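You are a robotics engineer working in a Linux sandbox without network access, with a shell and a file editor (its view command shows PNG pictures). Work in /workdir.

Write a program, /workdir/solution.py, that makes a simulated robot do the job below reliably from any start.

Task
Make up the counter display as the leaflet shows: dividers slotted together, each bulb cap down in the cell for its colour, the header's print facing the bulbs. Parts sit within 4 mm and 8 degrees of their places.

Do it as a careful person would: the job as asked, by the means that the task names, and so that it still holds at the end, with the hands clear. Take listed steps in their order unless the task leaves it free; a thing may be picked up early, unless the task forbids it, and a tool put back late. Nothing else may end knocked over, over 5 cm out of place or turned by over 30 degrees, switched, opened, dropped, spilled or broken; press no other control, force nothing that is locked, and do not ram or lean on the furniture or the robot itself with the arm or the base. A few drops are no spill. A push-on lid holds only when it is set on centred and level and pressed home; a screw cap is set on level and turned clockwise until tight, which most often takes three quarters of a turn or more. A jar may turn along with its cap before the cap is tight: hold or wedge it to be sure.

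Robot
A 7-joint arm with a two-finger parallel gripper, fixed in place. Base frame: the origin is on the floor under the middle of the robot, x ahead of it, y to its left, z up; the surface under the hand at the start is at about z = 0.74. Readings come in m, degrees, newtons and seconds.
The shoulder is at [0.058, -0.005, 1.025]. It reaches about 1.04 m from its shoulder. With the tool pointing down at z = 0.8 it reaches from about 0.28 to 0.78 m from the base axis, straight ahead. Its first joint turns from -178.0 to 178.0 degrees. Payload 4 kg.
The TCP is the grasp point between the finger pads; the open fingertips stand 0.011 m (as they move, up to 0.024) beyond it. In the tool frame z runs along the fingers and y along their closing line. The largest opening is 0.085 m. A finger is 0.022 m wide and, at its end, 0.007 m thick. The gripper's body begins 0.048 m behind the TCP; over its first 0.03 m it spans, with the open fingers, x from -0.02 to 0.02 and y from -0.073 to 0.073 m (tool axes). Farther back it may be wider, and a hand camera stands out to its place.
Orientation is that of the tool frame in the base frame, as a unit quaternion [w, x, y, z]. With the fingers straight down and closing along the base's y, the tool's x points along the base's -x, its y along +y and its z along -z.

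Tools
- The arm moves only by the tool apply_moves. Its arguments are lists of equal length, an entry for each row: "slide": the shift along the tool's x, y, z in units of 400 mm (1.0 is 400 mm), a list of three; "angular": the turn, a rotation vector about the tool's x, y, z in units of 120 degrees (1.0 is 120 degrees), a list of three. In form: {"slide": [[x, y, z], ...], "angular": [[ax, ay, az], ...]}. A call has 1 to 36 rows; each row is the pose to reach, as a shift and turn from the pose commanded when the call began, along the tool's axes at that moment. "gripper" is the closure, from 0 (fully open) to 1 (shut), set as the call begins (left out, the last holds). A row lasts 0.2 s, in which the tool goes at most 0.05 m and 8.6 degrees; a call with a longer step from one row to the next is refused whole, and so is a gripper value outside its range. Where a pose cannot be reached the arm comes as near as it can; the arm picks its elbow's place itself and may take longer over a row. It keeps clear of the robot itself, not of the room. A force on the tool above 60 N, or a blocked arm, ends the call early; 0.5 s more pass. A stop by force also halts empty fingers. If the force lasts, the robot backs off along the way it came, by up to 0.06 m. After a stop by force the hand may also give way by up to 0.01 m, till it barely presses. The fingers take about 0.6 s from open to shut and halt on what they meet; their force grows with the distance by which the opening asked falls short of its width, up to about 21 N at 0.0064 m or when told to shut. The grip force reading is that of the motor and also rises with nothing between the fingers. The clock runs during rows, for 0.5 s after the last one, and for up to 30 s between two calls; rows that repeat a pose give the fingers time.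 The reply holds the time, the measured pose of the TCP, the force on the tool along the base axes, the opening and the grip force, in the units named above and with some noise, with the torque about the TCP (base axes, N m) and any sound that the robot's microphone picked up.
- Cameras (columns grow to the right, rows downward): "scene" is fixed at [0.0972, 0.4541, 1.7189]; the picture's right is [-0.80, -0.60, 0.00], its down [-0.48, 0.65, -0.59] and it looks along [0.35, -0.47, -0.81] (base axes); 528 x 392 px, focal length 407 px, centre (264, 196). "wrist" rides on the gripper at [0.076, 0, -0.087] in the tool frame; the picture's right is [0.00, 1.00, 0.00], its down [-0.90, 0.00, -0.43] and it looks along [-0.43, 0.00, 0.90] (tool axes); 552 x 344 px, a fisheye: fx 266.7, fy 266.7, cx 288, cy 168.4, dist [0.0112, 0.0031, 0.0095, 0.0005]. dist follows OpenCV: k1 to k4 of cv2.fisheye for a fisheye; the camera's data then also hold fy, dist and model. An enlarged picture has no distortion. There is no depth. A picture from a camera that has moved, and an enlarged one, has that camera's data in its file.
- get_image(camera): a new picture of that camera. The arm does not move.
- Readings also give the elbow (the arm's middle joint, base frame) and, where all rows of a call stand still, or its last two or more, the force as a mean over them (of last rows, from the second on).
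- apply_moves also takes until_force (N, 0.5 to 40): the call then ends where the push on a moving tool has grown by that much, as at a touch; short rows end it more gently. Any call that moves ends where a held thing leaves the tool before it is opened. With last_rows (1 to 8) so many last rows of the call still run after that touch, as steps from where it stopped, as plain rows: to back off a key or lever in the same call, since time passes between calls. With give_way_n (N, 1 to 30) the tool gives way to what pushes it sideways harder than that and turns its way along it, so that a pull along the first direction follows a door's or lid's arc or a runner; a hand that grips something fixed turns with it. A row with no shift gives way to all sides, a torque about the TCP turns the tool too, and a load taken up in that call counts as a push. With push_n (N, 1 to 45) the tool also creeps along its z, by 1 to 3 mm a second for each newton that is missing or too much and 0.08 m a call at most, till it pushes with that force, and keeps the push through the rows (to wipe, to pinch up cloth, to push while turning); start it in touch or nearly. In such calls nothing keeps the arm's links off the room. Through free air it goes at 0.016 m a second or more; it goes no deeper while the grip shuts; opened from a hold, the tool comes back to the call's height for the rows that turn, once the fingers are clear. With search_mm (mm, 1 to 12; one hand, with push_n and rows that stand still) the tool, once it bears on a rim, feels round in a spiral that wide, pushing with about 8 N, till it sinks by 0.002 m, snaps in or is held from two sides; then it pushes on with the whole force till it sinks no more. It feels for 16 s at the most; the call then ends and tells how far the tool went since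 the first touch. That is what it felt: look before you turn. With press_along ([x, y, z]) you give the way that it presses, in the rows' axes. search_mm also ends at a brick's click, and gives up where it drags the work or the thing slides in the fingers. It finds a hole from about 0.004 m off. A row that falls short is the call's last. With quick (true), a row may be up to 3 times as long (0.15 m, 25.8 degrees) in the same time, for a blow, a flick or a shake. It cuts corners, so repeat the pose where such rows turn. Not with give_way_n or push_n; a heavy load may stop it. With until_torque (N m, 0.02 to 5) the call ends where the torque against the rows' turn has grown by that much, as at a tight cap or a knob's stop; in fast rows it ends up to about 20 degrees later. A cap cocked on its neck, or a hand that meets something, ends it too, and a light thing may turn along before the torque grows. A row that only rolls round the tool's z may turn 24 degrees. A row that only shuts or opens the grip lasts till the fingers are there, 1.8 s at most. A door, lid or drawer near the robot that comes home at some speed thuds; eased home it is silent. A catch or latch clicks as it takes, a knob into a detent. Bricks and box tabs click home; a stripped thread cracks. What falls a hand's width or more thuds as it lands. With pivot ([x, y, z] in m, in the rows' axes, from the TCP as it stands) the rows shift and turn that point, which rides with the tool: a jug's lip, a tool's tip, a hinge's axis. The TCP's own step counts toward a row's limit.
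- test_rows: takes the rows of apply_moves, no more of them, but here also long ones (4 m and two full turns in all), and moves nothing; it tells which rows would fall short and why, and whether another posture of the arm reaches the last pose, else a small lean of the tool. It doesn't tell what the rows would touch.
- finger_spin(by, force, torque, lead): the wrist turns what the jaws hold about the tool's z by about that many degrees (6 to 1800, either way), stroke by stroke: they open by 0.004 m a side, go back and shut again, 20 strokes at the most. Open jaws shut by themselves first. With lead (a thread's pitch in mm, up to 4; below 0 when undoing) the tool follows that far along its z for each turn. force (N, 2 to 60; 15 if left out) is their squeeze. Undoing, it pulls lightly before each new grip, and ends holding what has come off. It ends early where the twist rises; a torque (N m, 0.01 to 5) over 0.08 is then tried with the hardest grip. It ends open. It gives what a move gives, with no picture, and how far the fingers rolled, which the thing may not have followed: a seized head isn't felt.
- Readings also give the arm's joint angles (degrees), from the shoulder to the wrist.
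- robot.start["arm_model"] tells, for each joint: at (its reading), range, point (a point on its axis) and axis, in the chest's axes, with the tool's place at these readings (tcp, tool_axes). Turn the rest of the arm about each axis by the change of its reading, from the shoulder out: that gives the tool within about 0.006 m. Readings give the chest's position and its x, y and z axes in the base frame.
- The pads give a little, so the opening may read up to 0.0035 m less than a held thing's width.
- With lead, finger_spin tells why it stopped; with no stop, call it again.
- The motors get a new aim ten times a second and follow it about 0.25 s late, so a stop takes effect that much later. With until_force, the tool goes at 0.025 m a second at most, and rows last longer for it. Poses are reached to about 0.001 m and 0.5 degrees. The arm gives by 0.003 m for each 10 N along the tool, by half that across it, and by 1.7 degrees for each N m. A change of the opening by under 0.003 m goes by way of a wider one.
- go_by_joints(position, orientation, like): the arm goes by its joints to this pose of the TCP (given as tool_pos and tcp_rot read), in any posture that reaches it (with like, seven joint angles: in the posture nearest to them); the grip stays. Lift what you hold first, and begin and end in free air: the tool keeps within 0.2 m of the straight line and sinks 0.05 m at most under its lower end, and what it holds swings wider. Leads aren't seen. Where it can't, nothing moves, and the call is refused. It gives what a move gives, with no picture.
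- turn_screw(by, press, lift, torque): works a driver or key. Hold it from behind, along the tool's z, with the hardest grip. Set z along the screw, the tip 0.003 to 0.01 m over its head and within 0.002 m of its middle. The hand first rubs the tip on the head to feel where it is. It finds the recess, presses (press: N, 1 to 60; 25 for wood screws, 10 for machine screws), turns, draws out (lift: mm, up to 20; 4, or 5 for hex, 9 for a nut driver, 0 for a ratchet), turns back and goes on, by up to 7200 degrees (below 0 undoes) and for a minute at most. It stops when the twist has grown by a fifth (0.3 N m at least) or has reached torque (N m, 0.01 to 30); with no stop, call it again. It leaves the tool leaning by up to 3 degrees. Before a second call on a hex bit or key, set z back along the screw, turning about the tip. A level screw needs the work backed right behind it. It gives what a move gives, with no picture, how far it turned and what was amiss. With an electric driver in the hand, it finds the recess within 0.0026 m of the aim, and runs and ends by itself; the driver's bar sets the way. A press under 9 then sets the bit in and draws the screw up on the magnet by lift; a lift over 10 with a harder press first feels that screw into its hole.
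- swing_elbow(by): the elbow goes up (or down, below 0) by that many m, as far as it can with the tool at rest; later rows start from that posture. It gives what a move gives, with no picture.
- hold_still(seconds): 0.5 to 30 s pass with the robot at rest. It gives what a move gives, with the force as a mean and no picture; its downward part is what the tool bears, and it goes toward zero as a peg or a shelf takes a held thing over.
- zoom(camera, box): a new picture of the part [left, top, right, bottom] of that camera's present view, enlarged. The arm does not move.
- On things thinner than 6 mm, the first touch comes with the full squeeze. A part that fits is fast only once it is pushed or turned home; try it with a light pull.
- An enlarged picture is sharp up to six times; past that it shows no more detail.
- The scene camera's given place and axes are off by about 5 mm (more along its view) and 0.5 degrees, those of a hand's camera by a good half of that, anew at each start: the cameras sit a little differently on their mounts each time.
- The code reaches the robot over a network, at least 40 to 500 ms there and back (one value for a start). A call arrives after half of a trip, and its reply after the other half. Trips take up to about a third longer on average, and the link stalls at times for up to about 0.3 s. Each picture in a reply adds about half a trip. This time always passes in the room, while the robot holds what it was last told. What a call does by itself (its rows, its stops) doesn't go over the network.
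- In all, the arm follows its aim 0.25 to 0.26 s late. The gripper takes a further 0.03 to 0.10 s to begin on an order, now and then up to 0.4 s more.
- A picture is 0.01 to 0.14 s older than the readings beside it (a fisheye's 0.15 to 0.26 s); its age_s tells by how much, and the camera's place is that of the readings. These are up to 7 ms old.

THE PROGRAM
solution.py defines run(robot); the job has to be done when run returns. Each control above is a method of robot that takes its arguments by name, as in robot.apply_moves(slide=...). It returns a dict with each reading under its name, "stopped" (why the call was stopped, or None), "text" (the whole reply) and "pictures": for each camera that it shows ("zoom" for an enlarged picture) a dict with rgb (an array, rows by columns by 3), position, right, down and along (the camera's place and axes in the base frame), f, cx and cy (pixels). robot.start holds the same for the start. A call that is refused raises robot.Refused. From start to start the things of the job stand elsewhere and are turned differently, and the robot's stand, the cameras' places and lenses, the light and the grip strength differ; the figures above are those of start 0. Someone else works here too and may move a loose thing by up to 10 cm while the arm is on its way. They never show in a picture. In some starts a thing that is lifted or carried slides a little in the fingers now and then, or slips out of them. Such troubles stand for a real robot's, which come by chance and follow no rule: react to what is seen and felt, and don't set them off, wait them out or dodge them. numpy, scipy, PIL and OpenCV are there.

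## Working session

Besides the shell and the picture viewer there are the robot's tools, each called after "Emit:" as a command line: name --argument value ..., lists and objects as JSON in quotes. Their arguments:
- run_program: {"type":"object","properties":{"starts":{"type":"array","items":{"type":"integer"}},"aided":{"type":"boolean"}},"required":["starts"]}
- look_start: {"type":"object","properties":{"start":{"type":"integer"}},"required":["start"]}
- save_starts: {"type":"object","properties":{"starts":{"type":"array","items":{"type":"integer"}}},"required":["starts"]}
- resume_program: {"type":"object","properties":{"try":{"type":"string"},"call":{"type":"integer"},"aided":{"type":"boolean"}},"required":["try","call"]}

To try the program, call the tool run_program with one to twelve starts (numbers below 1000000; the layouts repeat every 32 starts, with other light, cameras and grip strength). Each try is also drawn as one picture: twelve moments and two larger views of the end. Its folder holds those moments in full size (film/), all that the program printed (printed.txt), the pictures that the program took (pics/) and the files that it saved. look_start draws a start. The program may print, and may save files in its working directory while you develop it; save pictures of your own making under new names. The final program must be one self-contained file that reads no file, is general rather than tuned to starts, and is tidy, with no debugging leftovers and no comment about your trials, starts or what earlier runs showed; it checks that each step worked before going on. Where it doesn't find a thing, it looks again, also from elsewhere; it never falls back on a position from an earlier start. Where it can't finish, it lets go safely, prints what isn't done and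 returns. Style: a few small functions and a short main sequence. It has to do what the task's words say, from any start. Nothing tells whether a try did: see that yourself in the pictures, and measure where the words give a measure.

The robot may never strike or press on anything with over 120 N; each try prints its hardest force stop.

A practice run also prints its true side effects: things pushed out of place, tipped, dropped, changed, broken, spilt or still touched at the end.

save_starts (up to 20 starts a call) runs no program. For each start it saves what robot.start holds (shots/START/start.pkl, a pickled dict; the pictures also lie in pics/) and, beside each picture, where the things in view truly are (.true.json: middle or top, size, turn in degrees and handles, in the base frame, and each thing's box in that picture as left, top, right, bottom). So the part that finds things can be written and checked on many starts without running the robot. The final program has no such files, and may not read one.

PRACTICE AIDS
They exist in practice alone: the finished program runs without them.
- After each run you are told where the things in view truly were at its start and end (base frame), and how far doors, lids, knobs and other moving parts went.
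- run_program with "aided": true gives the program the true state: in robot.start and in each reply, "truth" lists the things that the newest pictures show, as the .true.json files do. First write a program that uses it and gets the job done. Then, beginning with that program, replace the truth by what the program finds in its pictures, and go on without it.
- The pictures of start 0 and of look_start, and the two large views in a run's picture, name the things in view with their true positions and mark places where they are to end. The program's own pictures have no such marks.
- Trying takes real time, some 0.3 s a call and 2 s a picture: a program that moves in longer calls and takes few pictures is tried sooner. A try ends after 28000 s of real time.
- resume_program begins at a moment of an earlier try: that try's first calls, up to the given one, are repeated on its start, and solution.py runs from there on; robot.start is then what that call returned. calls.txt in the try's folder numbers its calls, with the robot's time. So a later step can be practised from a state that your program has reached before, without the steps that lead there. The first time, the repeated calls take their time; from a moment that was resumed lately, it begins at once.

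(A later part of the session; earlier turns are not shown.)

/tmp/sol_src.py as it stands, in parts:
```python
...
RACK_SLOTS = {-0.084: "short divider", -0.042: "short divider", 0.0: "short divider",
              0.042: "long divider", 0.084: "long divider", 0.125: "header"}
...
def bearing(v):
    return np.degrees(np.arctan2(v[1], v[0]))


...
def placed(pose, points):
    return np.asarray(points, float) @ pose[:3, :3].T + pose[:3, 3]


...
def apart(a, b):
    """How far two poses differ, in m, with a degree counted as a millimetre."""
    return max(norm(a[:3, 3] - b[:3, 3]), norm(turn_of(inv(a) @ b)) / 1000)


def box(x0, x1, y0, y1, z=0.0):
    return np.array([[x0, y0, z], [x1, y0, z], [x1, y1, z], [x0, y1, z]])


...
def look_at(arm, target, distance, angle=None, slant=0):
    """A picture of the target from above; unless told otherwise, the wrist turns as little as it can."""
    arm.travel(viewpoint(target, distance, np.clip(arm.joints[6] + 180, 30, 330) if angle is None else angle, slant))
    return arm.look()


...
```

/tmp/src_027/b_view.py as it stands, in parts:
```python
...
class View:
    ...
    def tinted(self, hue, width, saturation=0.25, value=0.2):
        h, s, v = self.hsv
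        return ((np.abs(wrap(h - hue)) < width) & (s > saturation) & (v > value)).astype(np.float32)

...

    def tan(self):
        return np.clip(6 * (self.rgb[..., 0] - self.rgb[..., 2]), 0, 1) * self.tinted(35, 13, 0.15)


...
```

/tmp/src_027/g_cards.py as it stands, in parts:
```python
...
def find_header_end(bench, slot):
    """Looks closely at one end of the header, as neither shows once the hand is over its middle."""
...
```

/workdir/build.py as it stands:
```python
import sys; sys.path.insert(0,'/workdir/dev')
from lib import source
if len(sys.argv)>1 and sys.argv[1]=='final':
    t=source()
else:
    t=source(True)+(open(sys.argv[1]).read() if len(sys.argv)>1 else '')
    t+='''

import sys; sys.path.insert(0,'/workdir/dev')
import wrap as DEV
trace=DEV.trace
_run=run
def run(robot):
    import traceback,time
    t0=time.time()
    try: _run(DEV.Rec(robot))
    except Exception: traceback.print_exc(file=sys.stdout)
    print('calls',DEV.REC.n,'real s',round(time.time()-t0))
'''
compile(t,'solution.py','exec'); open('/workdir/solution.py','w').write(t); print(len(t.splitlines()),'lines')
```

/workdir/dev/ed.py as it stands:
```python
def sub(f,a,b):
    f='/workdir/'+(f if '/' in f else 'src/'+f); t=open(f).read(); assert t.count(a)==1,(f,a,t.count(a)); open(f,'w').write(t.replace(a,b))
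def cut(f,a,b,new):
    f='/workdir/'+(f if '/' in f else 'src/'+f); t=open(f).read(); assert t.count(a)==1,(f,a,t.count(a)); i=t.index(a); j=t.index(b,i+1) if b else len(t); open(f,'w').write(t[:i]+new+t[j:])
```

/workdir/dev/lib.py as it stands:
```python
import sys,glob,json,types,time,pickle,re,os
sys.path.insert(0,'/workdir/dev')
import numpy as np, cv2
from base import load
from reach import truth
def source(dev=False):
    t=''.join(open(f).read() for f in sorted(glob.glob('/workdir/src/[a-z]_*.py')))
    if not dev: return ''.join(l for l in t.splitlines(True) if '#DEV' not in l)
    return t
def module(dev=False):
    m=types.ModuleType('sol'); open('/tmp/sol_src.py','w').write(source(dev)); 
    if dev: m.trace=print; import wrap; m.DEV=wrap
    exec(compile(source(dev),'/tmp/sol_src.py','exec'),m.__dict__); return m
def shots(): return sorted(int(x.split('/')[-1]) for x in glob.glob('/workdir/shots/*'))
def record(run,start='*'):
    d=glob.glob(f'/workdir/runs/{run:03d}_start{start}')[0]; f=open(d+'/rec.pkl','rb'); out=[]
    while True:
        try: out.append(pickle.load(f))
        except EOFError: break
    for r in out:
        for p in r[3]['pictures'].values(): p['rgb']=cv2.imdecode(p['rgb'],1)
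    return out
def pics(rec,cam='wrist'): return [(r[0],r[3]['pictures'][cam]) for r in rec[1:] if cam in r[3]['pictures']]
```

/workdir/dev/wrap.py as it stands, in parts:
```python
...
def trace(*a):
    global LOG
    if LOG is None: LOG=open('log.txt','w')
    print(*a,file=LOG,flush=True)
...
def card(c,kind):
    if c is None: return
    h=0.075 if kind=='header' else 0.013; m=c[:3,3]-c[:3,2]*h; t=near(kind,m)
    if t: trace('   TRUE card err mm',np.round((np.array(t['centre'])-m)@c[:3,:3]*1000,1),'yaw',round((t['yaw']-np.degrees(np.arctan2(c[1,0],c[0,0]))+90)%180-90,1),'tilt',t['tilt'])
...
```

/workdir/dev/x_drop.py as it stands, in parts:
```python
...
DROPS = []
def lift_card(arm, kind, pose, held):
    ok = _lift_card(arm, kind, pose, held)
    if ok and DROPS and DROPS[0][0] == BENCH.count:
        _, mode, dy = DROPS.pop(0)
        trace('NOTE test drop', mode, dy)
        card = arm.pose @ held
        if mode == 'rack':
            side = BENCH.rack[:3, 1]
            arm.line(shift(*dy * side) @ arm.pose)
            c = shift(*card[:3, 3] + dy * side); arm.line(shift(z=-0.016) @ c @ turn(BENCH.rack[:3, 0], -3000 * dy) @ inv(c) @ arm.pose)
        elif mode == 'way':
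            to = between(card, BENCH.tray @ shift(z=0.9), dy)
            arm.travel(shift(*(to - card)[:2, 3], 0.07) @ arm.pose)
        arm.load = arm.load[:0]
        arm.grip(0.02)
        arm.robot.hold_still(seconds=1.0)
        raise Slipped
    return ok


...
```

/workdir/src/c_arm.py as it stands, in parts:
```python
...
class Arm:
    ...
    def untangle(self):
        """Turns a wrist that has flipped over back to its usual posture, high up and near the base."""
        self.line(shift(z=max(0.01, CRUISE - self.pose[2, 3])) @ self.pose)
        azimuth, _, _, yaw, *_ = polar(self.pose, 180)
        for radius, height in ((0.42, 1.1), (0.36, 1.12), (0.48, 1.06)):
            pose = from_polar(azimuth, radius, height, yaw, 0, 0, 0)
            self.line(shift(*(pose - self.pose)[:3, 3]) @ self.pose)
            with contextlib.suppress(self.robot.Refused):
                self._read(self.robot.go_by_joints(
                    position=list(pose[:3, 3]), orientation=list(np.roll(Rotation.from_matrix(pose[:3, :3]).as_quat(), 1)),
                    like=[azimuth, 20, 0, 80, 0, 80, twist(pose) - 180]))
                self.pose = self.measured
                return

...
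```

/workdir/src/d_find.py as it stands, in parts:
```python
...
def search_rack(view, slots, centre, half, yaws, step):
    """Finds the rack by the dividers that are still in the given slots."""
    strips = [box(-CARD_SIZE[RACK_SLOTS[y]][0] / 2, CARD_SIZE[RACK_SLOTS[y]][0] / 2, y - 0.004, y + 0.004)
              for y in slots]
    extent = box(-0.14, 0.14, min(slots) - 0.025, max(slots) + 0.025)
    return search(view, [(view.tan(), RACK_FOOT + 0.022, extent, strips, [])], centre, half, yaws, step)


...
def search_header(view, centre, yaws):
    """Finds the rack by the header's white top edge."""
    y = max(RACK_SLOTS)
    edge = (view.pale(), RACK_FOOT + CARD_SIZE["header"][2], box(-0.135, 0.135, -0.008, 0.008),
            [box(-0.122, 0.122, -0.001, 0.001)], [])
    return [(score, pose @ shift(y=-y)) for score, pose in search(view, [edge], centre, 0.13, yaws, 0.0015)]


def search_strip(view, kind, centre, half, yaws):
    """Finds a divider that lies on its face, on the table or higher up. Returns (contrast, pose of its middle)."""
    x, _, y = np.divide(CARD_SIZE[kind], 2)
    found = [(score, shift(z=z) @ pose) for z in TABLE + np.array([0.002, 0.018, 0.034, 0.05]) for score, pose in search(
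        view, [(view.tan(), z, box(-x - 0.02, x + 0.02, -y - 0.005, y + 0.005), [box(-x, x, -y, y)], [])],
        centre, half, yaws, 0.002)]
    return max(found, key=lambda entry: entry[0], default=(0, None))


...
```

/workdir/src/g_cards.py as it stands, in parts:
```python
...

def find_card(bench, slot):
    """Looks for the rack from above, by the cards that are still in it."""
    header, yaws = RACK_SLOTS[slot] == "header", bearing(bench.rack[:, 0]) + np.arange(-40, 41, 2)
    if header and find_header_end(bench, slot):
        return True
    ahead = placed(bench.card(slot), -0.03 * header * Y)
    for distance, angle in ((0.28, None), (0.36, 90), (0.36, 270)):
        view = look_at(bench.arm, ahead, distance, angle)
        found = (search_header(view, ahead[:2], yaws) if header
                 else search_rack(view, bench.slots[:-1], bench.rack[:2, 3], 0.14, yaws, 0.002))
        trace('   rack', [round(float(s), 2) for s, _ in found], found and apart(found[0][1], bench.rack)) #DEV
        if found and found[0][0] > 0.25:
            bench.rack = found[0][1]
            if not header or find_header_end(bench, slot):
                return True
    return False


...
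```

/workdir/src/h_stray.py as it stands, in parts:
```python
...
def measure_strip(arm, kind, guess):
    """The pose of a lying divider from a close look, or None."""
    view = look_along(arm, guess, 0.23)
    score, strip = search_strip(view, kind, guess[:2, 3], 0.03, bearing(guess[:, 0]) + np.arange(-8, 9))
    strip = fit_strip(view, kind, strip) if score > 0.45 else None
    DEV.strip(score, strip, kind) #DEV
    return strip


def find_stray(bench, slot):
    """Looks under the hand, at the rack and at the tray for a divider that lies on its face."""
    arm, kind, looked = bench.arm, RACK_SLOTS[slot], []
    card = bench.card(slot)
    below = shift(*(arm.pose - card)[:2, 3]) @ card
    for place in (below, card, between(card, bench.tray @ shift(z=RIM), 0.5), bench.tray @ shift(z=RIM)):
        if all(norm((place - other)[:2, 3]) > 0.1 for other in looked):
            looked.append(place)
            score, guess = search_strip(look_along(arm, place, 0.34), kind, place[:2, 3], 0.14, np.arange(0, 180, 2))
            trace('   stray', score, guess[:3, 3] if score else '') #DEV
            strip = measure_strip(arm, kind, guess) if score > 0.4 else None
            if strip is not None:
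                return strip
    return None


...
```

```bash
cd /workdir; cp -r src /tmp/src_032; python - <<'E'
import sys; sys.path.insert(0,'/workdir/dev')
from ed import *
sub('c_arm.py',"((0.42, 1.1), (0.36, 1.12), (0.48, 1.06))","((0.45, 1.08), (0.48, 1.05), (0.51, 1.02), (0.42, 1.1))")
sub('b_view.py','''    def tan(self):
        return np.clip(6 * (self.rgb[..., 0] - self.rgb[..., 2]), 0, 1) * self.tinted(35, 13, 0.15)''','''    def tan(self, least=0.0):
        return np.clip(6 * (self.rgb[..., 0] - self.rgb[..., 2] - least), 0, 1) * self.tinted(35, 13, 0.15)''')
sub('d_find.py',"view, [(view.tan(), z, box(-x - 0.02","view, [(view.tan(0.13), z, box(-x - 0.02")
sub('h_stray.py',"guess[:2, 3], 0.03, bearing(guess[:, 0]) + np.arange(-8, 9))","guess[:2, 3], 0.04, bearing(guess[:, 0]) + np.arange(-15, 16))")
sub('h_stray.py',"if score > 0.4 else None\n            if strip","if score > 0.42 else None\n            if strip")
cut('g_cards.py','def find_card(bench, slot):','def lift_card','''def search_dividers(view, bench, yaws):
    """Finds the rack by its dividers. Its last place is favoured, lest a missing one pass for a shift by one slot."""
    found = [(favour * score, rack) for half, favour in ((0.01, 1.2), (0.14, 1.0))
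             for score, rack in search_rack(view, bench.slots[:-1], bench.rack[:2, 3], half, yaws, 0.002)]
    return sorted(found, key=lambda entry: -entry[0])


def find_card(bench, slot):
    """Looks for the rack from above, by the cards that are still in it."""
    header, yaws = RACK_SLOTS[slot] == "header", bearing(bench.rack[:, 0]) + np.arange(-40, 41, 2)
    if header and find_header_end(bench, slot):
        return True
    ahead = placed(bench.card(slot), -0.03 * header * Y)
    for distance, angle in ((0.28, None), (0.36, 90), (0.36, 270)):
        view = look_at(bench.arm, ahead, distance, angle)
        found = search_header(view, ahead[:2], yaws) if header else search_dividers(view, bench, yaws)
        trace('   rack', [round(float(s), 2) for s, _ in found], found and apart(found[0][1], bench.rack)) #DEV
        if found and found[0][0] > 0.27:
            bench.rack = found[0][1]
            if not header or find_header_end(bench, slot):
                return True
    return False


''')
E
cat dev/wrap.py | head -80; cat dev/x_drop.py; cat dev/ev.py; cat lg.sh; ls; ls tries 2>/dev/null | tail -20
```

```text
import cv2,pickle,sys,time,numpy as np
np.set_printoptions(precision=4,suppress=True,linewidth=200)
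LOG=None; REC=None
def trace(*a):
    global LOG
    if LOG is None: LOG=open('log.txt','w')
    print(*a,file=LOG,flush=True)
def truth(name=''):
    return [t for t in (REC.truth if REC else []) if name in t['name']]
class Rec:
    def __init__(s,robot):
        global REC; REC=s
        s._r=robot; s.start=robot.start; s.Refused=robot.Refused; s.n=0; s.f=open('rec.pkl','wb'); s._save('start',{},robot.start); s.truth=robot.start.get('truth',[]); s.t0=time.time()
    def _save(s,name,kw,r):
        q={k:v for k,v in r.items() if k!='pictures'}; q['pictures']={c:{k:(v if k!='rgb' else cv2.imencode('.png',v)[1]) for k,v in p.items()} for c,p in r.get('pictures',{}).items()}
        pickle.dump((s.n,name,kw,q),s.f); s.f.flush()
    def __getattr__(s,name):
        f=getattr(s._r,name)
        def call(**kw):
            r=f(**kw); s.n+=1; s._save(name,kw,r)
            if r.get('truth'): s.truth=r['truth']
            extra=[x for x in r['text'].split('\n') if x.split(':')[0] not in ('clock','tool_pos','tcp_rot','force','torque','gripper_width','grip_force','joint angles','elbow','chest position','chest axes','mean force','truth') and 'joints allow' not in x and x.strip()]
            o={k:(round(v,3) if isinstance(v,float) else v) for k,v in kw.items() if k not in('slide','angular')}
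            if 'slide' in kw: o['rows']=len(kw['slide'])
            trace(f"  #{s.n} {name} {o} t={r.get('clock')} p={r.get('tool_pos')} F={r.get('force')} T={r.get('torque')} w={r.get('gripper_width')} g={r.get('grip_force')} j={[round(x) for x in r.get('joint angles',[])]}",r.get('stopped') or '',' | '.join(extra)[:300])
            return r
        return call
def near(name,p):
    T=truth(name)
    return min(T,key=lambda t:np.linalg.norm(np.array(t['centre'])-p)) if T else None
def card(c,kind):
    if c is None: return
    h=0.075 if kind=='header' else 0.013; m=c[:3,3]-c[:3,2]*h; t=near(kind,m)
    if t: trace('   TRUE card err mm',np.round((np.array(t['centre'])-m)@c[:3,:3]*1000,1),'yaw',round((t['yaw']-np.degrees(np.arctan2(c[1,0],c[0,0]))+90)%180-90,1),'tilt',t['tilt'])
def bulb(b,miss):
    m=b[:3,3]-b[:3,2]*0.014; t=near('bulb',m); tilt=round(np.degrees(np.arccos(min(1,b[2,2]))))
    if tilt: trace('NOTE lying bulb at',b[:3,3].round(3),'cap toward',round(np.degrees(np.arctan2(-b[1,2],-b[0,2]))))
    trace('   low look miss',None if miss is None else (miss*1000).round(1),'z',b[2,3].round(4))
    if t and np.linalg.norm(np.array(t['centre'])-m)<0.02: trace('   TRUE bulb err mm',np.round((np.array(t['centre'])-m)*1000,1),'tilt',t['tilt'],'yaw',t['yaw'])
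def held(tool,h,seen):
    c=tool@h; t=near('',c[:3,3]-[0,0,0.014] if h[2,3]>-1 else 0)
    for name,dz in (('divider',0.013),('header',0.075),('bulb',0.014)):
        m=c[:3,3]-c[:3,2]*dz; t=near(name,m)
        if t and np.linalg.norm(np.array(t['centre'])-m)<0.02:
            trace('   TRUE held',name,'moved in hand mm (tool axes)',np.round((np.array(t['centre'])-m)@tool[:3,:3]*1000,1),'left after look',None if seen is None else np.round((np.array(t['centre'])-seen[:3,3]+seen[:3,2]*dz)@tool[:3,:3]*1000,1),'tilt',t['tilt'])
def strip(score,c,kind):
    if c is None: trace('   strip none',score); return
    t=near(kind,c[:3,3]); trace('NOTE strip',round(float(score),2),c[:3,3].round(3),'top toward',round(np.degrees(np.arctan2(c[1,1],c[0,1]))),'slope',round(np.degrees(c[2,0]),1))
    if t: trace('   TRUE strip err mm',np.round((np.array(t['centre'])-c[:3,3])@c[:3,:3]*1000,1),t)


_lift_card = lift_card
DROPS = []
def lift_card(arm, kind, pose, held):
    ok = _lift_card(arm, kind, pose, held)
    if ok and DROPS and DROPS[0][0] == BENCH.count:
        _, mode, dy = DROPS.pop(0)
        trace('NOTE test drop', mode, dy)
        card = arm.pose @ held
        if mode == 'rack':
            side = BENCH.rack[:3, 1]
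            arm.line(shift(*dy * side) @ arm.pose)
            c = shift(*card[:3, 3] + dy * side); arm.line(shift(z=-0.016) @ c @ turn(BENCH.rack[:3, 0], -3000 * dy) @ inv(c) @ arm.pose)
        elif mode == 'way':
            to = between(card, BENCH.tray @ shift(z=0.9), dy)
            arm.travel(shift(*(to - card)[:2, 3], 0.07) @ arm.pose)
        arm.load = arm.load[:0]
        arm.grip(0.02)
        arm.robot.hold_still(seconds=1.0)
        raise Slipped
    return ok


def run(robot):
    global BENCH
    BENCH = bench = Bench(Arm(robot))
    survey(bench); read_leaflet(bench); find_rack(bench)
    rng = np.random.default_rng(int(abs(bench.tray[0, 3]) * 1e3) // 3 + SEED)
    DROPS[:] = [(0, 'rack', 0.005), (1, 'rack', float(rng.choice([-0.005, 0.005]))), (2, 'rack', -0.005)]
    top = FLOOR + CARD_SIZE["long divider"][2]
    jobs = [(slot, shift(0, y, top)) for slot, y in ((0.042, CELL / 2), (0.084, -CELL / 2))]
    jobs += [(slot, shift(x, 0, top) @ turn(UP, 90)) for slot, x in ((0.0, -CELL), (-0.042, 0), (-0.084, CELL))]
    try:
        for bench.count, (slot, seat) in enumerate(jobs[:max(WHICH) + 1]):
            set_card(bench, slot, seat)
    except Unfinished as e:
        print('UNFINISHED', e)
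    look_at(bench.arm,placed(bench.tray,RIM*UP),0.45); t=DEV.truth('tray')[0]; T=inv(standing(*t['centre'][:2],t['yaw'])@shift(0,-0.0039))
    for h in DEV.truth('divider'): print(h['name'],(placed(T,h['centre'])*1000).round(1),h['tilt'],h['yaw']-t['yaw'])
SEED, WHICH = 0, (0, 1, 2)
import sys,glob,re
import numpy as np
for d in sorted(glob.glob(f'/workdir/runs/{int(sys.argv[1]):03d}_start*'),key=lambda d:int(d.split('start')[1])):
    L=open(d+'/log.txt').read().split('\n'); n=0; out=[]; miss=0; tries=0
    for l in L:
        m=re.match(r'  #(\d+)',l)
        if m: n=int(m[1])
        if 'left the tool' in l: out.append(f'#{n} SLIP '+re.search(r'p=\[.*?\]',l)[0])
        elif m and 'stopped' in l and 'as much as was asked' not in l and 'it sank' not in l: out.append(f'#{n} '+l[l.index('stopped'):][:90])
        m=re.search(r'TRUE held (\w+) moved in hand mm \(tool axes\) \[(.*?)\].*tilt (\d+)',l)
        if m and (np.abs(np.array(m[2].split(),float)).max()>2.6 or int(m[3])>2): out.append(f'#{n} slid {m[1]} [{m[2]}] tilt {m[3]}')
        m=re.search(r'held .* tray \[(.*?)\]',l)
        if m and np.abs(np.array(m[1].split(),float)).max()>0.004: out.append(f'#{n} tray moved {m[1]}')
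        if 'tray None' in l: out.append(f'#{n} notray')
        m=re.search(r'short of seat (\S+)',l)
        if m:
            tries+=1
            if float(m[1])>0.003: out.append(f'#{n} short {float(m[1])*1000:.0f}')
        if l.startswith('NOTE'): out.append(f'#{n} '+l[5:])
    print(d.split('/')[-1],f'({tries} puts):','; '.join(out))
#!/bin/bash
# lg.sh run from to : compact log between call numbers
f=runs/$1/log.txt
awk -v a=${2:-0} -v b=${3:-9999} '/^  #/{n=substr($1,2)+0} n>=a&&n<=b' $f | sed -e 's/ j=\[[^]]*\]//' -e 's/apply_moves/mv/' -e "s/get_image {'camera': 'wrist'}.*/img/" -e 's/ T=\[[^]]*\]//' -e "s/'//g" -e 's/until_force/uf/' -e 's/the force on the tool changed by as much as was asked/force/' -e 's/; the commanded pose is now the measured one//' -e 's/np.float64//g' | cut -c1-${4:-200}
build.py
dev
lg.sh
mont.py
pics
runs
shots
solution.py
src
start0
v
```

```bash
cd /workdir; grep -h "   rack \[" runs/027_*/log.txt | awk '{print $2}' | tr -d '[],' | sort -n | awk '{a[NR]=$1} END{print NR,a[1],a[2],a[3],a[int(NR/2)],a[NR]}'; python build.py; nproc
```

```text
47 0.43 0.46 0.49 0.59 0.78
1425 lines
2
```

Emit:
run_program --starts '[32,33,34,35,36,37,38,39,40,41]' --aided true

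```text
start 32: the program ran to its end; ended at 840 s after 370 calls; force stops 0; side effects: none; picture: runs/033_start32/film.png
truly, at the start (base frame, m): display tray middle [0.551, -0.003, 0.769], turned -90.0 degrees; long divider middle [0.588, 0.308, 0.761], turned -91.0 degrees; long divider middle [0.63, 0.307, 0.761], turned -91.0 degrees; short divider middle [0.462, 0.311, 0.761], turned -91.0 degrees; short divider middle [0.504, 0.31, 0.761], turned -91.0 degrees; short divider middle [0.546, 0.309, 0.761], turned -91.0 degrees; header card middle [0.669, 0.306, 0.823], turned -91.0 degrees; yellow party bulb middle [0.586, -0.468, 0.776], turned -158.0 degrees; blue party bulb middle [0.653, -0.402, 0.776], turned -90.0 degrees; green party bulb middle [0.306, -0.331, 0.776], turned -177.0 degrees; red party bulb middle [0.327, -0.252, 0.776], turned -65.0 degrees; blue party bulb middle [0.475, -0.336, 0.78], turned -90.0 degrees; green party bulb middle [0.369, -0.408, 0.776], turned 4.0 degrees; red party bulb middle [0.475, -0.212, 0.78], turned -90.0 degrees; yellow party bulb middle [0.351, -0.102, 0.776], turned 152.0 degrees; green party bulb middle [0.639, -0.277, 0.776], turned 79.0 degrees
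truly, at the end (base frame, m): display tray middle [0.55, -0.005, 0.769], turned -91.0 degrees; long divider middle [0.578, -0.005, 0.775], turned -91.0 degrees; long divider middle [0.515, -0.004, 0.775], turned -91.0 degrees; short divider middle [0.546, -0.066, 0.775], turned 179.0 degrees; short divider middle [0.547, -0.005, 0.775], turned 179.0 degrees; short divider middle [0.547, 0.057, 0.775], turned 179.0 degrees; header card middle [0.646, -0.007, 0.819], turned -91.0 degrees; yellow party bulb middle [0.485, 0.088, 0.78], turned -114.0 degrees; blue party bulb middle [0.548, 0.088, 0.78], turned -61.0 degrees; green party bulb middle [0.483, -0.035, 0.78], turned -133.0 degrees; red party bulb middle [0.481, -0.099, 0.781], turned -93.0 degrees; blue party bulb middle [0.607, -0.099, 0.78], turned -60.0 degrees; green party bulb middle [0.547, 0.026, 0.78], turned 64.0 degrees; red party bulb middle [0.608, 0.026, 0.78], turned -76.0 degrees; yellow party bulb middle [0.608, -0.037, 0.78], turned -179.0 degrees; green party bulb middle [0.609, 0.088, 0.78], turned 107.0 degrees
Not finished: the header's print is not seen behind the bulbs. Not in place: 1 x header
calls 370 real s 686

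start 33: the program ran to its end; ended at 648 s after 323 calls; force stops 0; side effects: none; picture: runs/033_start33/film.png
truly, at the start (base frame, m): display tray middle [0.584, -0.193, 0.769], turned -137.0 degrees; long divider middle [0.819, -0.028, 0.761], turned -126.0 degrees; long divider middle [0.853, -0.052, 0.761], turned -126.0 degrees; short divider middle [0.716, 0.045, 0.761], turned -126.0 degrees; short divider middle [0.75, 0.021, 0.761], turned -126.0 degrees; short divider middle [0.784, -0.003, 0.761], turned -126.0 degrees; header card middle [0.885, -0.075, 0.823], turned -126.0 degrees; yellow party bulb middle [0.357, -0.594, 0.759], turned -121.0 degrees; blue party bulb middle [0.586, -0.584, 0.776], turned 75.0 degrees; green party bulb middle [0.228, -0.3, 0.776], turned 5.0 degrees; red party bulb middle [0.442, -0.388, 0.78], turned -135.0 degrees; blue party bulb middle [0.538, -0.439, 0.776], turned -121.0 degrees; green party bulb middle [0.126, -0.406, 0.776], turned -52.0 degrees; red party bulb middle [0.406, -0.487, 0.776], turned -164.0 degrees; yellow party bulb middle [0.359, -0.16, 0.776], turned -160.0 degrees; green party bulb middle [0.159, -0.504, 0.776], turned 48.0 degrees
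truly, at the end (base frame, m): display tray middle [0.585, -0.186, 0.769], turned -137.0 degrees; long divider middle [0.604, -0.206, 0.775], turned -137.0 degrees; long divider middle [0.562, -0.161, 0.775], turned -137.0 degrees; short divider middle [0.538, -0.226, 0.775], turned 133.0 degrees; short divider middle [0.583, -0.184, 0.775], turned 133.0 degrees; short divider middle [0.628, -0.141, 0.775], turned -47.0 degrees; header card middle [0.65, -0.257, 0.819], turned -137.0 degrees; yellow party bulb middle [0.607, -0.075, 0.78], turned -136.0 degrees; blue party bulb middle [0.65, -0.12, 0.78], turned 104.0 degrees; green party bulb middle [0.693, -0.166, 0.78], turned 60.0 degrees; red party bulb middle [0.56, -0.205, 0.78], turned -105.0 degrees; blue party bulb middle [0.562, -0.117, 0.78], turned -78.0 degrees; green party bulb middle [0.605, -0.163, 0.78], turned 6.0 degrees; red party bulb middle [0.472, -0.202, 0.78], turned -150.0 degrees; yellow party bulb middle [0.603, -0.251, 0.78], turned -158.0 degrees; green party bulb middle [0.517, -0.16, 0.78], turned 107.0 degrees
Not finished: the header's print is not seen behind the bulbs. Not in place: 1 x header
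calls 323 real s 543

start 34: the program ran to its end; ended at 673 s after 317 calls; force stops 0; side effects: none; picture: runs/033_start34/film.png
truly, at the start (base frame, m): display tray middle [0.367, 0.421, 0.769], turned -56.0 degrees; long divider middle [0.22, 0.688, 0.761], turned -36.0 degrees; long divider middle [0.244, 0.722, 0.761], turned -36.0 degrees; short divider middle [0.146, 0.586, 0.761], turned -36.0 degrees; short divider middle [0.17, 0.62, 0.761], turned -36.0 degrees; short divider middle [0.195, 0.654, 0.761], turned -36.0 degrees; header card middle [0.268, 0.754, 0.823], turned -36.0 degrees; yellow party bulb middle [0.59, 0.233, 0.78], turned -46.0 degrees; blue party bulb middle [0.459, 0.057, 0.776], turned 156.0 degrees; green party bulb middle [0.731, 0.051, 0.776], turned 134.0 degrees; red party bulb middle [0.529, 0.01, 0.776], turned -145.0 degrees; blue party bulb middle [0.615, 0.414, 0.776], turned 146.0 degrees; green party bulb middle [0.718, 0.257, 0.776], turned -157.0 degrees; red party bulb middle [0.267, 0.159, 0.776], turned -3.0 degrees; yellow party bulb middle [0.685, -0.016, 0.776], turned -31.0 degrees; green party bulb middle [0.376, 0.114, 0.776], turned -157.0 degrees
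truly, at the end (base frame, m): display tray middle [0.368, 0.42, 0.769], turned -55.0 degrees; long divider middle [0.39, 0.436, 0.775], turned -55.0 degrees; long divider middle [0.339, 0.4, 0.775], turned -55.0 degrees; short divider middle [0.401, 0.367, 0.775], turned -145.0 degrees; short divider middle [0.364, 0.418, 0.775], turned -144.0 degrees; short divider middle [0.33, 0.469, 0.775], turned 35.0 degrees; header card middle [0.446, 0.474, 0.819], turned -55.0 degrees; yellow party bulb middle [0.419, 0.341, 0.78], turned -10.0 degrees; blue party bulb middle [0.312, 0.494, 0.78], turned -156.0 degrees; green party bulb middle [0.332, 0.357, 0.78], turned -176.0 degrees; red party bulb middle [0.367, 0.305, 0.78], turned -96.0 degrees; blue party bulb middle [0.47, 0.377, 0.78], turned 170.0 degrees; green party bulb middle [0.347, 0.444, 0.78], turned -107.0 degrees; red party bulb middle [0.383, 0.392, 0.78], turned 18.0 degrees; yellow party bulb middle [0.261, 0.458, 0.78], turned 35.0 degrees; green party bulb middle [0.363, 0.53, 0.78], turned -72.0 degrees
Not finished: the header's print is not seen behind the bulbs. Not in place: 1 x header
calls 317 real s 566

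start 35: the program ran to its end; ended at 762 s after 316 calls; force stops 0; side effects: none; picture: runs/033_start35/film.png
truly, at the start (base frame, m): display tray middle [0.447, 0.044, 0.769], turned -7.0 degrees; long divider middle [0.508, 0.342, 0.761], turned -105.0 degrees; long divider middle [0.549, 0.331, 0.761], turned -105.0 degrees; short divider middle [0.387, 0.375, 0.761], turned -105.0 degrees; short divider middle [0.427, 0.364, 0.761], turned -105.0 degrees; short divider middle [0.468, 0.353, 0.761], turned -105.0 degrees; header card middle [0.587, 0.321, 0.823], turned -105.0 degrees; yellow party bulb middle [0.674, -0.347, 0.776], turned -21.0 degrees; blue party bulb middle [0.31, -0.255, 0.776], turned 46.0 degrees; green party bulb middle [0.523, -0.504, 0.776], turned -83.0 degrees; red party bulb middle [0.545, -0.168, 0.776], turned 2.0 degrees; blue party bulb middle [0.632, -0.196, 0.776], turned 166.0 degrees; green party bulb middle [0.419, -0.517, 0.776], turned -169.0 degrees; red party bulb middle [0.657, -0.443, 0.776], turned 70.0 degrees; yellow party bulb middle [0.354, -0.123, 0.776], turned 92.0 degrees; green party bulb middle [0.32, -0.35, 0.776], turned -72.0 degrees
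truly, at the end (base frame, m): display tray middle [0.453, 0.041, 0.769], turned -7.0 degrees; long divider middle [0.458, 0.068, 0.775], turned 173.0 degrees; long divider middle [0.448, 0.007, 0.775], turned 173.0 degrees; short divider middle [0.515, 0.029, 0.775], turned -99.0 degrees; short divider middle [0.453, 0.037, 0.775], turned -99.0 degrees; short divider middle [0.391, 0.045, 0.775], turned -99.0 degrees; header card middle [0.466, 0.135, 0.819], turned -7.0 degrees; yellow party bulb middle [0.352, -0.013, 0.78], turned 17.0 degrees; blue party bulb middle [0.414, -0.021, 0.78], turned 99.0 degrees; green party bulb middle [0.422, 0.041, 0.78], turned -16.0 degrees; red party bulb middle [0.484, 0.033, 0.78], turned 39.0 degrees; blue party bulb middle [0.364, 0.052, 0.78], turned -150.0 degrees; green party bulb middle [0.476, -0.028, 0.78], turned -116.0 degrees; red party bulb middle [0.537, -0.035, 0.78], turned 107.0 degrees; yellow party bulb middle [0.491, 0.095, 0.78], turned 147.0 degrees; green party bulb middle [0.368, 0.111, 0.78], turned -5.0 degrees
Not finished: the header's print is not seen behind the bulbs. Not in place: 1 x header
calls 316 real s 631

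start 36: the program ran to its end; ended at 691 s after 348 calls; force stops 0; side effects: none; picture: runs/033_start36/film.png
truly, at the start (base frame, m): display tray middle [0.335, 0.365, 0.769], turned -36.0 degrees; long divider middle [0.136, 0.588, 0.761], turned -57.0 degrees; long divider middle [0.171, 0.61, 0.761], turned -57.0 degrees; short divider middle [0.03, 0.52, 0.761], turned -57.0 degrees; short divider middle [0.065, 0.543, 0.761], turned -57.0 degrees; short divider middle [0.1, 0.565, 0.761], turned -57.0 degrees; header card middle [0.205, 0.632, 0.823], turned -57.0 degrees; yellow party bulb middle [0.443, 0.495, 0.776], turned 157.0 degrees; blue party bulb middle [0.352, 0.114, 0.776], turned -96.0 degrees; green party bulb middle [0.83, 0.253, 0.776], turned 73.0 degrees; red party bulb middle [0.677, 0.363, 0.776], turned -154.0 degrees; blue party bulb middle [0.573, 0.457, 0.776], turned 129.0 degrees; green party bulb middle [0.455, 0.081, 0.776], turned -55.0 degrees; red party bulb middle [0.662, -0.068, 0.776], turned -72.0 degrees; yellow party bulb middle [0.549, 0.197, 0.78], turned -46.0 degrees; green party bulb middle [0.551, -0.049, 0.776], turned -47.0 degrees
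truly, at the end (base frame, m): display tray middle [0.336, 0.366, 0.769], turned -35.0 degrees; long divider middle [0.352, 0.388, 0.775], turned -35.0 degrees; long divider middle [0.315, 0.338, 0.775], turned -35.0 degrees; short divider middle [0.385, 0.327, 0.775], turned -127.0 degrees; short divider middle [0.333, 0.363, 0.775], turned -127.0 degrees; short divider middle [0.283, 0.399, 0.775], turned -127.0 degrees; header card middle [0.393, 0.443, 0.819], turned -35.0 degrees; yellow party bulb middle [0.396, 0.396, 0.78], turned 166.0 degrees; blue party bulb middle [0.446, 0.36, 0.78], turned -73.0 degrees; green party bulb middle [0.324, 0.294, 0.78], turned 128.0 degrees; red party bulb middle [0.359, 0.346, 0.78], turned -130.0 degrees; blue party bulb middle [0.257, 0.417, 0.78], turned 138.0 degrees; green party bulb middle [0.294, 0.468, 0.78], turned 12.0 degrees; red party bulb middle [0.374, 0.259, 0.78], turned -33.0 degrees; yellow party bulb middle [0.222, 0.367, 0.78], turned -6.0 degrees; green party bulb middle [0.308, 0.381, 0.78], turned 21.0 degrees
Not finished: the header's print is not seen behind the bulbs. Not in place: 1 x header
calls 348 real s 592

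start 37: the program ran to its end; ended at 684 s after 307 calls; force stops 0; side effects: none; picture: runs/033_start37/film.png
truly, at the start (base frame, m): display tray middle [0.461, 0.092, 0.769], turned -91.0 degrees; long divider middle [0.537, 0.397, 0.761], turned -87.0 degrees; long divider middle [0.579, 0.399, 0.761], turned -87.0 degrees; short divider middle [0.412, 0.39, 0.761], turned -87.0 degrees; short divider middle [0.454, 0.393, 0.761], turned -87.0 degrees; short divider middle [0.496, 0.395, 0.761], turned -87.0 degrees; header card middle [0.619, 0.401, 0.823], turned -87.0 degrees; yellow party bulb middle [0.745, -0.208, 0.776], turned 79.0 degrees; blue party bulb middle [0.324, -0.352, 0.776], turned 151.0 degrees; green party bulb middle [0.321, -0.251, 0.776], turned -60.0 degrees; red party bulb middle [0.642, 0.128, 0.776], turned 84.0 degrees; blue party bulb middle [0.475, -0.235, 0.78], turned -91.0 degrees; green party bulb middle [0.71, -0.313, 0.776], turned 20.0 degrees; red party bulb middle [0.371, -0.095, 0.776], turned 28.0 degrees; yellow party bulb middle [0.664, 0.0, 0.776], turned 142.0 degrees; green party bulb middle [0.627, -0.245, 0.776], turned 137.0 degrees
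truly, at the end (base frame, m): display tray middle [0.459, 0.09, 0.769], turned -91.0 degrees; long divider middle [0.486, 0.089, 0.775], turned -91.0 degrees; long divider middle [0.424, 0.091, 0.775], turned -91.0 degrees; short divider middle [0.454, 0.028, 0.775], turned 179.0 degrees; short divider middle [0.455, 0.09, 0.775], turned 178.0 degrees; short divider middle [0.457, 0.152, 0.775], turned 179.0 degrees; header card middle [0.555, 0.087, 0.819], turned -91.0 degrees; yellow party bulb middle [0.395, 0.185, 0.78], turned 94.0 degrees; blue party bulb middle [0.393, 0.124, 0.78], turned -136.0 degrees; green party bulb middle [0.519, 0.182, 0.78], turned 14.0 degrees; red party bulb middle [0.455, 0.059, 0.78], turned 83.0 degrees; blue party bulb middle [0.458, 0.184, 0.78], turned -47.0 degrees; green party bulb middle [0.395, 0.063, 0.781], turned 66.0 degrees; red party bulb middle [0.391, -0.001, 0.78], turned 42.0 degrees; yellow party bulb middle [0.517, 0.058, 0.78], turned 157.0 degrees; green party bulb middle [0.455, 0.122, 0.78], turned -179.0 degrees
Not finished: the header's print is not seen behind the bulbs. Not in place: 1 x header
calls 307 real s 550

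start 38: the program ran to its end; ended at 806 s after 398 calls; force stops 0; side effects: none; picture: runs/033_start38/film.png
truly, at the start (base frame, m): display tray middle [0.271, 0.482, 0.769], turned -47.0 degrees; long divider middle [0.081, 0.699, 0.761], turned -54.0 degrees; long divider middle [0.115, 0.724, 0.761], turned -54.0 degrees; short divider middle [-0.021, 0.625, 0.761], turned -54.0 degrees; short divider middle [0.013, 0.65, 0.761], turned -54.0 degrees; short divider middle [0.047, 0.674, 0.761], turned -54.0 degrees; header card middle [0.147, 0.747, 0.823], turned -54.0 degrees; yellow party bulb middle [0.226, 0.271, 0.776], turned -68.0 degrees; blue party bulb middle [0.466, 0.124, 0.776], turned 138.0 degrees; green party bulb middle [0.527, 0.05, 0.776], turned -175.0 degrees; red party bulb middle [0.546, 0.282, 0.78], turned 177.0 degrees; blue party bulb middle [0.481, 0.54, 0.776], turned -33.0 degrees; green party bulb middle [0.553, 0.46, 0.776], turned -106.0 degrees; red party bulb middle [0.415, 0.328, 0.78], turned -45.0 degrees; yellow party bulb middle [0.711, 0.39, 0.776], turned -151.0 degrees; green party bulb middle [0.359, 0.176, 0.776], turned -90.0 degrees
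truly, at the end (base frame, m): display tray middle [0.269, 0.485, 0.769], turned -47.0 degrees; long divider middle [0.29, 0.503, 0.775], turned -48.0 degrees; long divider middle [0.244, 0.461, 0.775], turned -47.0 degrees; short divider middle [0.309, 0.436, 0.775], turned -138.0 degrees; short divider middle [0.267, 0.482, 0.775], turned -137.0 degrees; short divider middle [0.225, 0.528, 0.775], turned -137.0 degrees; header card middle [0.339, 0.551, 0.819], turned -48.0 degrees; yellow party bulb middle [0.329, 0.414, 0.78], turned -56.0 degrees; blue party bulb middle [0.203, 0.552, 0.78], turned -120.0 degrees; green party bulb middle [0.242, 0.419, 0.78], turned -117.0 degrees; red party bulb middle [0.287, 0.46, 0.78], turned -141.0 degrees; blue party bulb middle [0.375, 0.455, 0.78], turned -34.0 degrees; green party bulb middle [0.249, 0.594, 0.78], turned -79.0 degrees; red party bulb middle [0.291, 0.548, 0.78], turned -33.0 degrees; yellow party bulb middle [0.158, 0.509, 0.78], turned -109.0 degrees; green party bulb middle [0.246, 0.501, 0.78], turned -31.0 degrees
Not finished: the header's print is not seen behind the bulbs. Not in place: 1 x header
calls 398 real s 694

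start 39: the program ran to its end; ended at 688 s after 321 calls; force stops 0; side effects: none; picture: runs/033_start39/film.png
truly, at the start (base frame, m): display tray middle [0.425, -0.065, 0.769], turned -89.0 degrees; long divider middle [0.525, 0.227, 0.761], turned -80.0 degrees; long divider middle [0.567, 0.234, 0.761], turned -80.0 degrees; short divider middle [0.401, 0.205, 0.761], turned -80.0 degrees; short divider middle [0.443, 0.213, 0.761], turned -80.0 degrees; short divider middle [0.484, 0.22, 0.761], turned -80.0 degrees; header card middle [0.606, 0.241, 0.823], turned -80.0 degrees; yellow party bulb middle [0.548, -0.519, 0.776], turned -36.0 degrees; blue party bulb middle [0.55, -0.403, 0.776], turned 61.0 degrees; green party bulb middle [0.617, -0.22, 0.776], turned -157.0 degrees; red party bulb middle [0.573, 0.016, 0.776], turned -111.0 degrees; blue party bulb middle [0.275, -0.359, 0.776], turned -64.0 degrees; green party bulb middle [0.441, -0.44, 0.78], turned -90.0 degrees; red party bulb middle [0.264, -0.224, 0.776], turned 136.0 degrees; yellow party bulb middle [0.44, -0.316, 0.78], turned -90.0 degrees; green party bulb middle [0.248, -0.134, 0.776], turned 45.0 degrees
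truly, at the end (base frame, m): display tray middle [0.429, -0.062, 0.769], turned -90.0 degrees; long divider middle [0.456, -0.062, 0.775], turned -90.0 degrees; long divider middle [0.394, -0.062, 0.775], turned -90.0 degrees; short divider middle [0.425, -0.123, 0.775], turned -180.0 degrees; short divider middle [0.425, -0.061, 0.775], turned 180.0 degrees; short divider middle [0.425, 0.001, 0.775], turned 180.0 degrees; header card middle [0.525, -0.063, 0.819], turned -90.0 degrees; yellow party bulb middle [0.487, -0.093, 0.78], turned -6.0 degrees; blue party bulb middle [0.425, 0.031, 0.78], turned 91.0 degrees; green party bulb middle [0.425, -0.031, 0.78], turned -143.0 degrees; red party bulb middle [0.487, -0.031, 0.78], turned -109.0 degrees; blue party bulb middle [0.487, -0.155, 0.78], turned -34.0 degrees; green party bulb middle [0.364, -0.092, 0.78], turned -75.0 degrees; red party bulb middle [0.425, -0.092, 0.78], turned 105.0 degrees; yellow party bulb middle [0.425, -0.156, 0.78], turned -75.0 degrees; green party bulb middle [0.487, 0.031, 0.78], turned 75.0 degrees
Not finished: the header's print is not seen behind the bulbs. Not in place: 1 x header
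calls 321 real s 567

start 40: the program ran to its end; ended at 691 s after 333 calls; force stops 0; side effects: none; picture: runs/033_start40/film.png
truly, at the start (base frame, m): display tray middle [0.546, 0.126, 0.769], turned -85.0 degrees; long divider middle [0.51, 0.446, 0.761], turned -107.0 degrees; long divider middle [0.55, 0.434, 0.761], turned -107.0 degrees; short divider middle [0.389, 0.484, 0.761], turned -107.0 degrees; short divider middle [0.429, 0.471, 0.761], turned -107.0 degrees; short divider middle [0.469, 0.459, 0.761], turned -107.0 degrees; header card middle [0.587, 0.422, 0.823], turned -107.0 degrees; yellow party bulb middle [0.693, -0.361, 0.776], turned -152.0 degrees; blue party bulb middle [0.345, -0.284, 0.776], turned 8.0 degrees; green party bulb middle [0.775, -0.226, 0.776], turned 68.0 degrees; red party bulb middle [0.658, -0.063, 0.776], turned -10.0 degrees; blue party bulb middle [0.509, -0.413, 0.776], turned 179.0 degrees; green party bulb middle [0.374, -0.163, 0.776], turned 10.0 degrees; red party bulb middle [0.525, -0.112, 0.78], turned -90.0 degrees; yellow party bulb middle [0.378, -0.082, 0.776], turned -39.0 degrees; green party bulb middle [0.686, -0.156, 0.776], turned 32.0 degrees
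truly, at the end (base frame, m): display tray middle [0.548, 0.119, 0.769], turned -83.0 degrees; long divider middle [0.575, 0.122, 0.775], turned -83.0 degrees; long divider middle [0.514, 0.115, 0.775], turned -83.0 degrees; short divider middle [0.552, 0.057, 0.775], turned -173.0 degrees; short divider middle [0.545, 0.118, 0.775], turned -173.0 degrees; short divider middle [0.538, 0.18, 0.775], turned -173.0 degrees; header card middle [0.644, 0.131, 0.819], turned -83.0 degrees; yellow party bulb middle [0.472, 0.204, 0.78], turned -99.0 degrees; blue party bulb middle [0.617, 0.033, 0.78], turned 56.0 degrees; green party bulb middle [0.487, 0.08, 0.78], turned 104.0 degrees; red party bulb middle [0.548, 0.087, 0.78], turned 12.0 degrees; blue party bulb middle [0.479, 0.142, 0.78], turned -108.0 degrees; green party bulb middle [0.596, 0.218, 0.78], turned 60.0 degrees; red party bulb middle [0.494, 0.02, 0.78], turned -68.0 degrees; yellow party bulb middle [0.555, 0.026, 0.78], turned -17.0 degrees; green party bulb middle [0.541, 0.149, 0.78], turned 70.0 degrees
Not finished: the header's print is not seen behind the bulbs. Not in place: 1 x header
calls 333 real s 614

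start 41: the program ran to its end; ended at 150 s after 101 calls; force stops 0; side effects: none; picture: runs/033_start41/film.png
truly, at the start (base frame, m): display tray middle [0.381, 0.354, 0.769], turned -42.0 degrees; long divider middle [0.229, 0.642, 0.761], turned -46.0 degrees; long divider middle [0.259, 0.672, 0.761], turned -46.0 degrees; short divider middle [0.139, 0.554, 0.761], turned -46.0 degrees; short divider middle [0.169, 0.584, 0.761], turned -46.0 degrees; short divider middle [0.199, 0.613, 0.761], turned -46.0 degrees; header card middle [0.288, 0.699, 0.823], turned -46.0 degrees; yellow party bulb middle [0.651, 0.358, 0.776], turned -81.0 degrees; blue party bulb middle [0.555, -0.022, 0.776], turned -137.0 degrees; green party bulb middle [0.629, -0.099, 0.776], turned 12.0 degrees; red party bulb middle [0.671, -0.033, 0.776], turned 61.0 degrees; blue party bulb middle [0.609, 0.134, 0.78], turned -45.0 degrees; green party bulb middle [0.708, 0.192, 0.776], turned 122.0 degrees; red party bulb middle [0.357, 0.155, 0.776], turned -168.0 degrees; yellow party bulb middle [0.498, 0.496, 0.776], turned 98.0 degrees; green party bulb middle [0.736, 0.042, 0.776], turned 179.0 degrees
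truly, at the end (base frame, m): display tray middle [0.381, 0.354, 0.769], turned -42.0 degrees; long divider middle [0.229, 0.642, 0.761], turned -46.0 degrees; long divider middle [0.259, 0.672, 0.761], turned -46.0 degrees; short divider middle [0.139, 0.554, 0.761], turned -46.0 degrees; short divider middle [0.169, 0.584, 0.761], turned -46.0 degrees; short divider middle [0.199, 0.613, 0.761], turned -46.0 degrees; header card middle [0.288, 0.699, 0.823], turned -46.0 degrees; yellow party bulb middle [0.651, 0.358, 0.776], turned -81.0 degrees; blue party bulb middle [0.555, -0.022, 0.776], turned -137.0 degrees; green party bulb middle [0.629, -0.099, 0.776], turned 12.0 degrees; red party bulb middle [0.671, -0.033, 0.776], turned 61.0 degrees; blue party bulb middle [0.609, 0.134, 0.78], turned -45.0 degrees; green party bulb middle [0.708, 0.192, 0.776], turned 122.0 degrees; red party bulb middle [0.357, 0.155, 0.776], turned -168.0 degrees; yellow party bulb middle [0.498, 0.496, 0.776], turned 98.0 degrees; green party bulb middle [0.736, 0.042, 0.776], turned 179.0 degrees
Not finished: a long divider could not be taken. Not in place: 12 x bulb, 1 x header, 2 x long divider, 3 x short divider
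calls 101 real s 279
```

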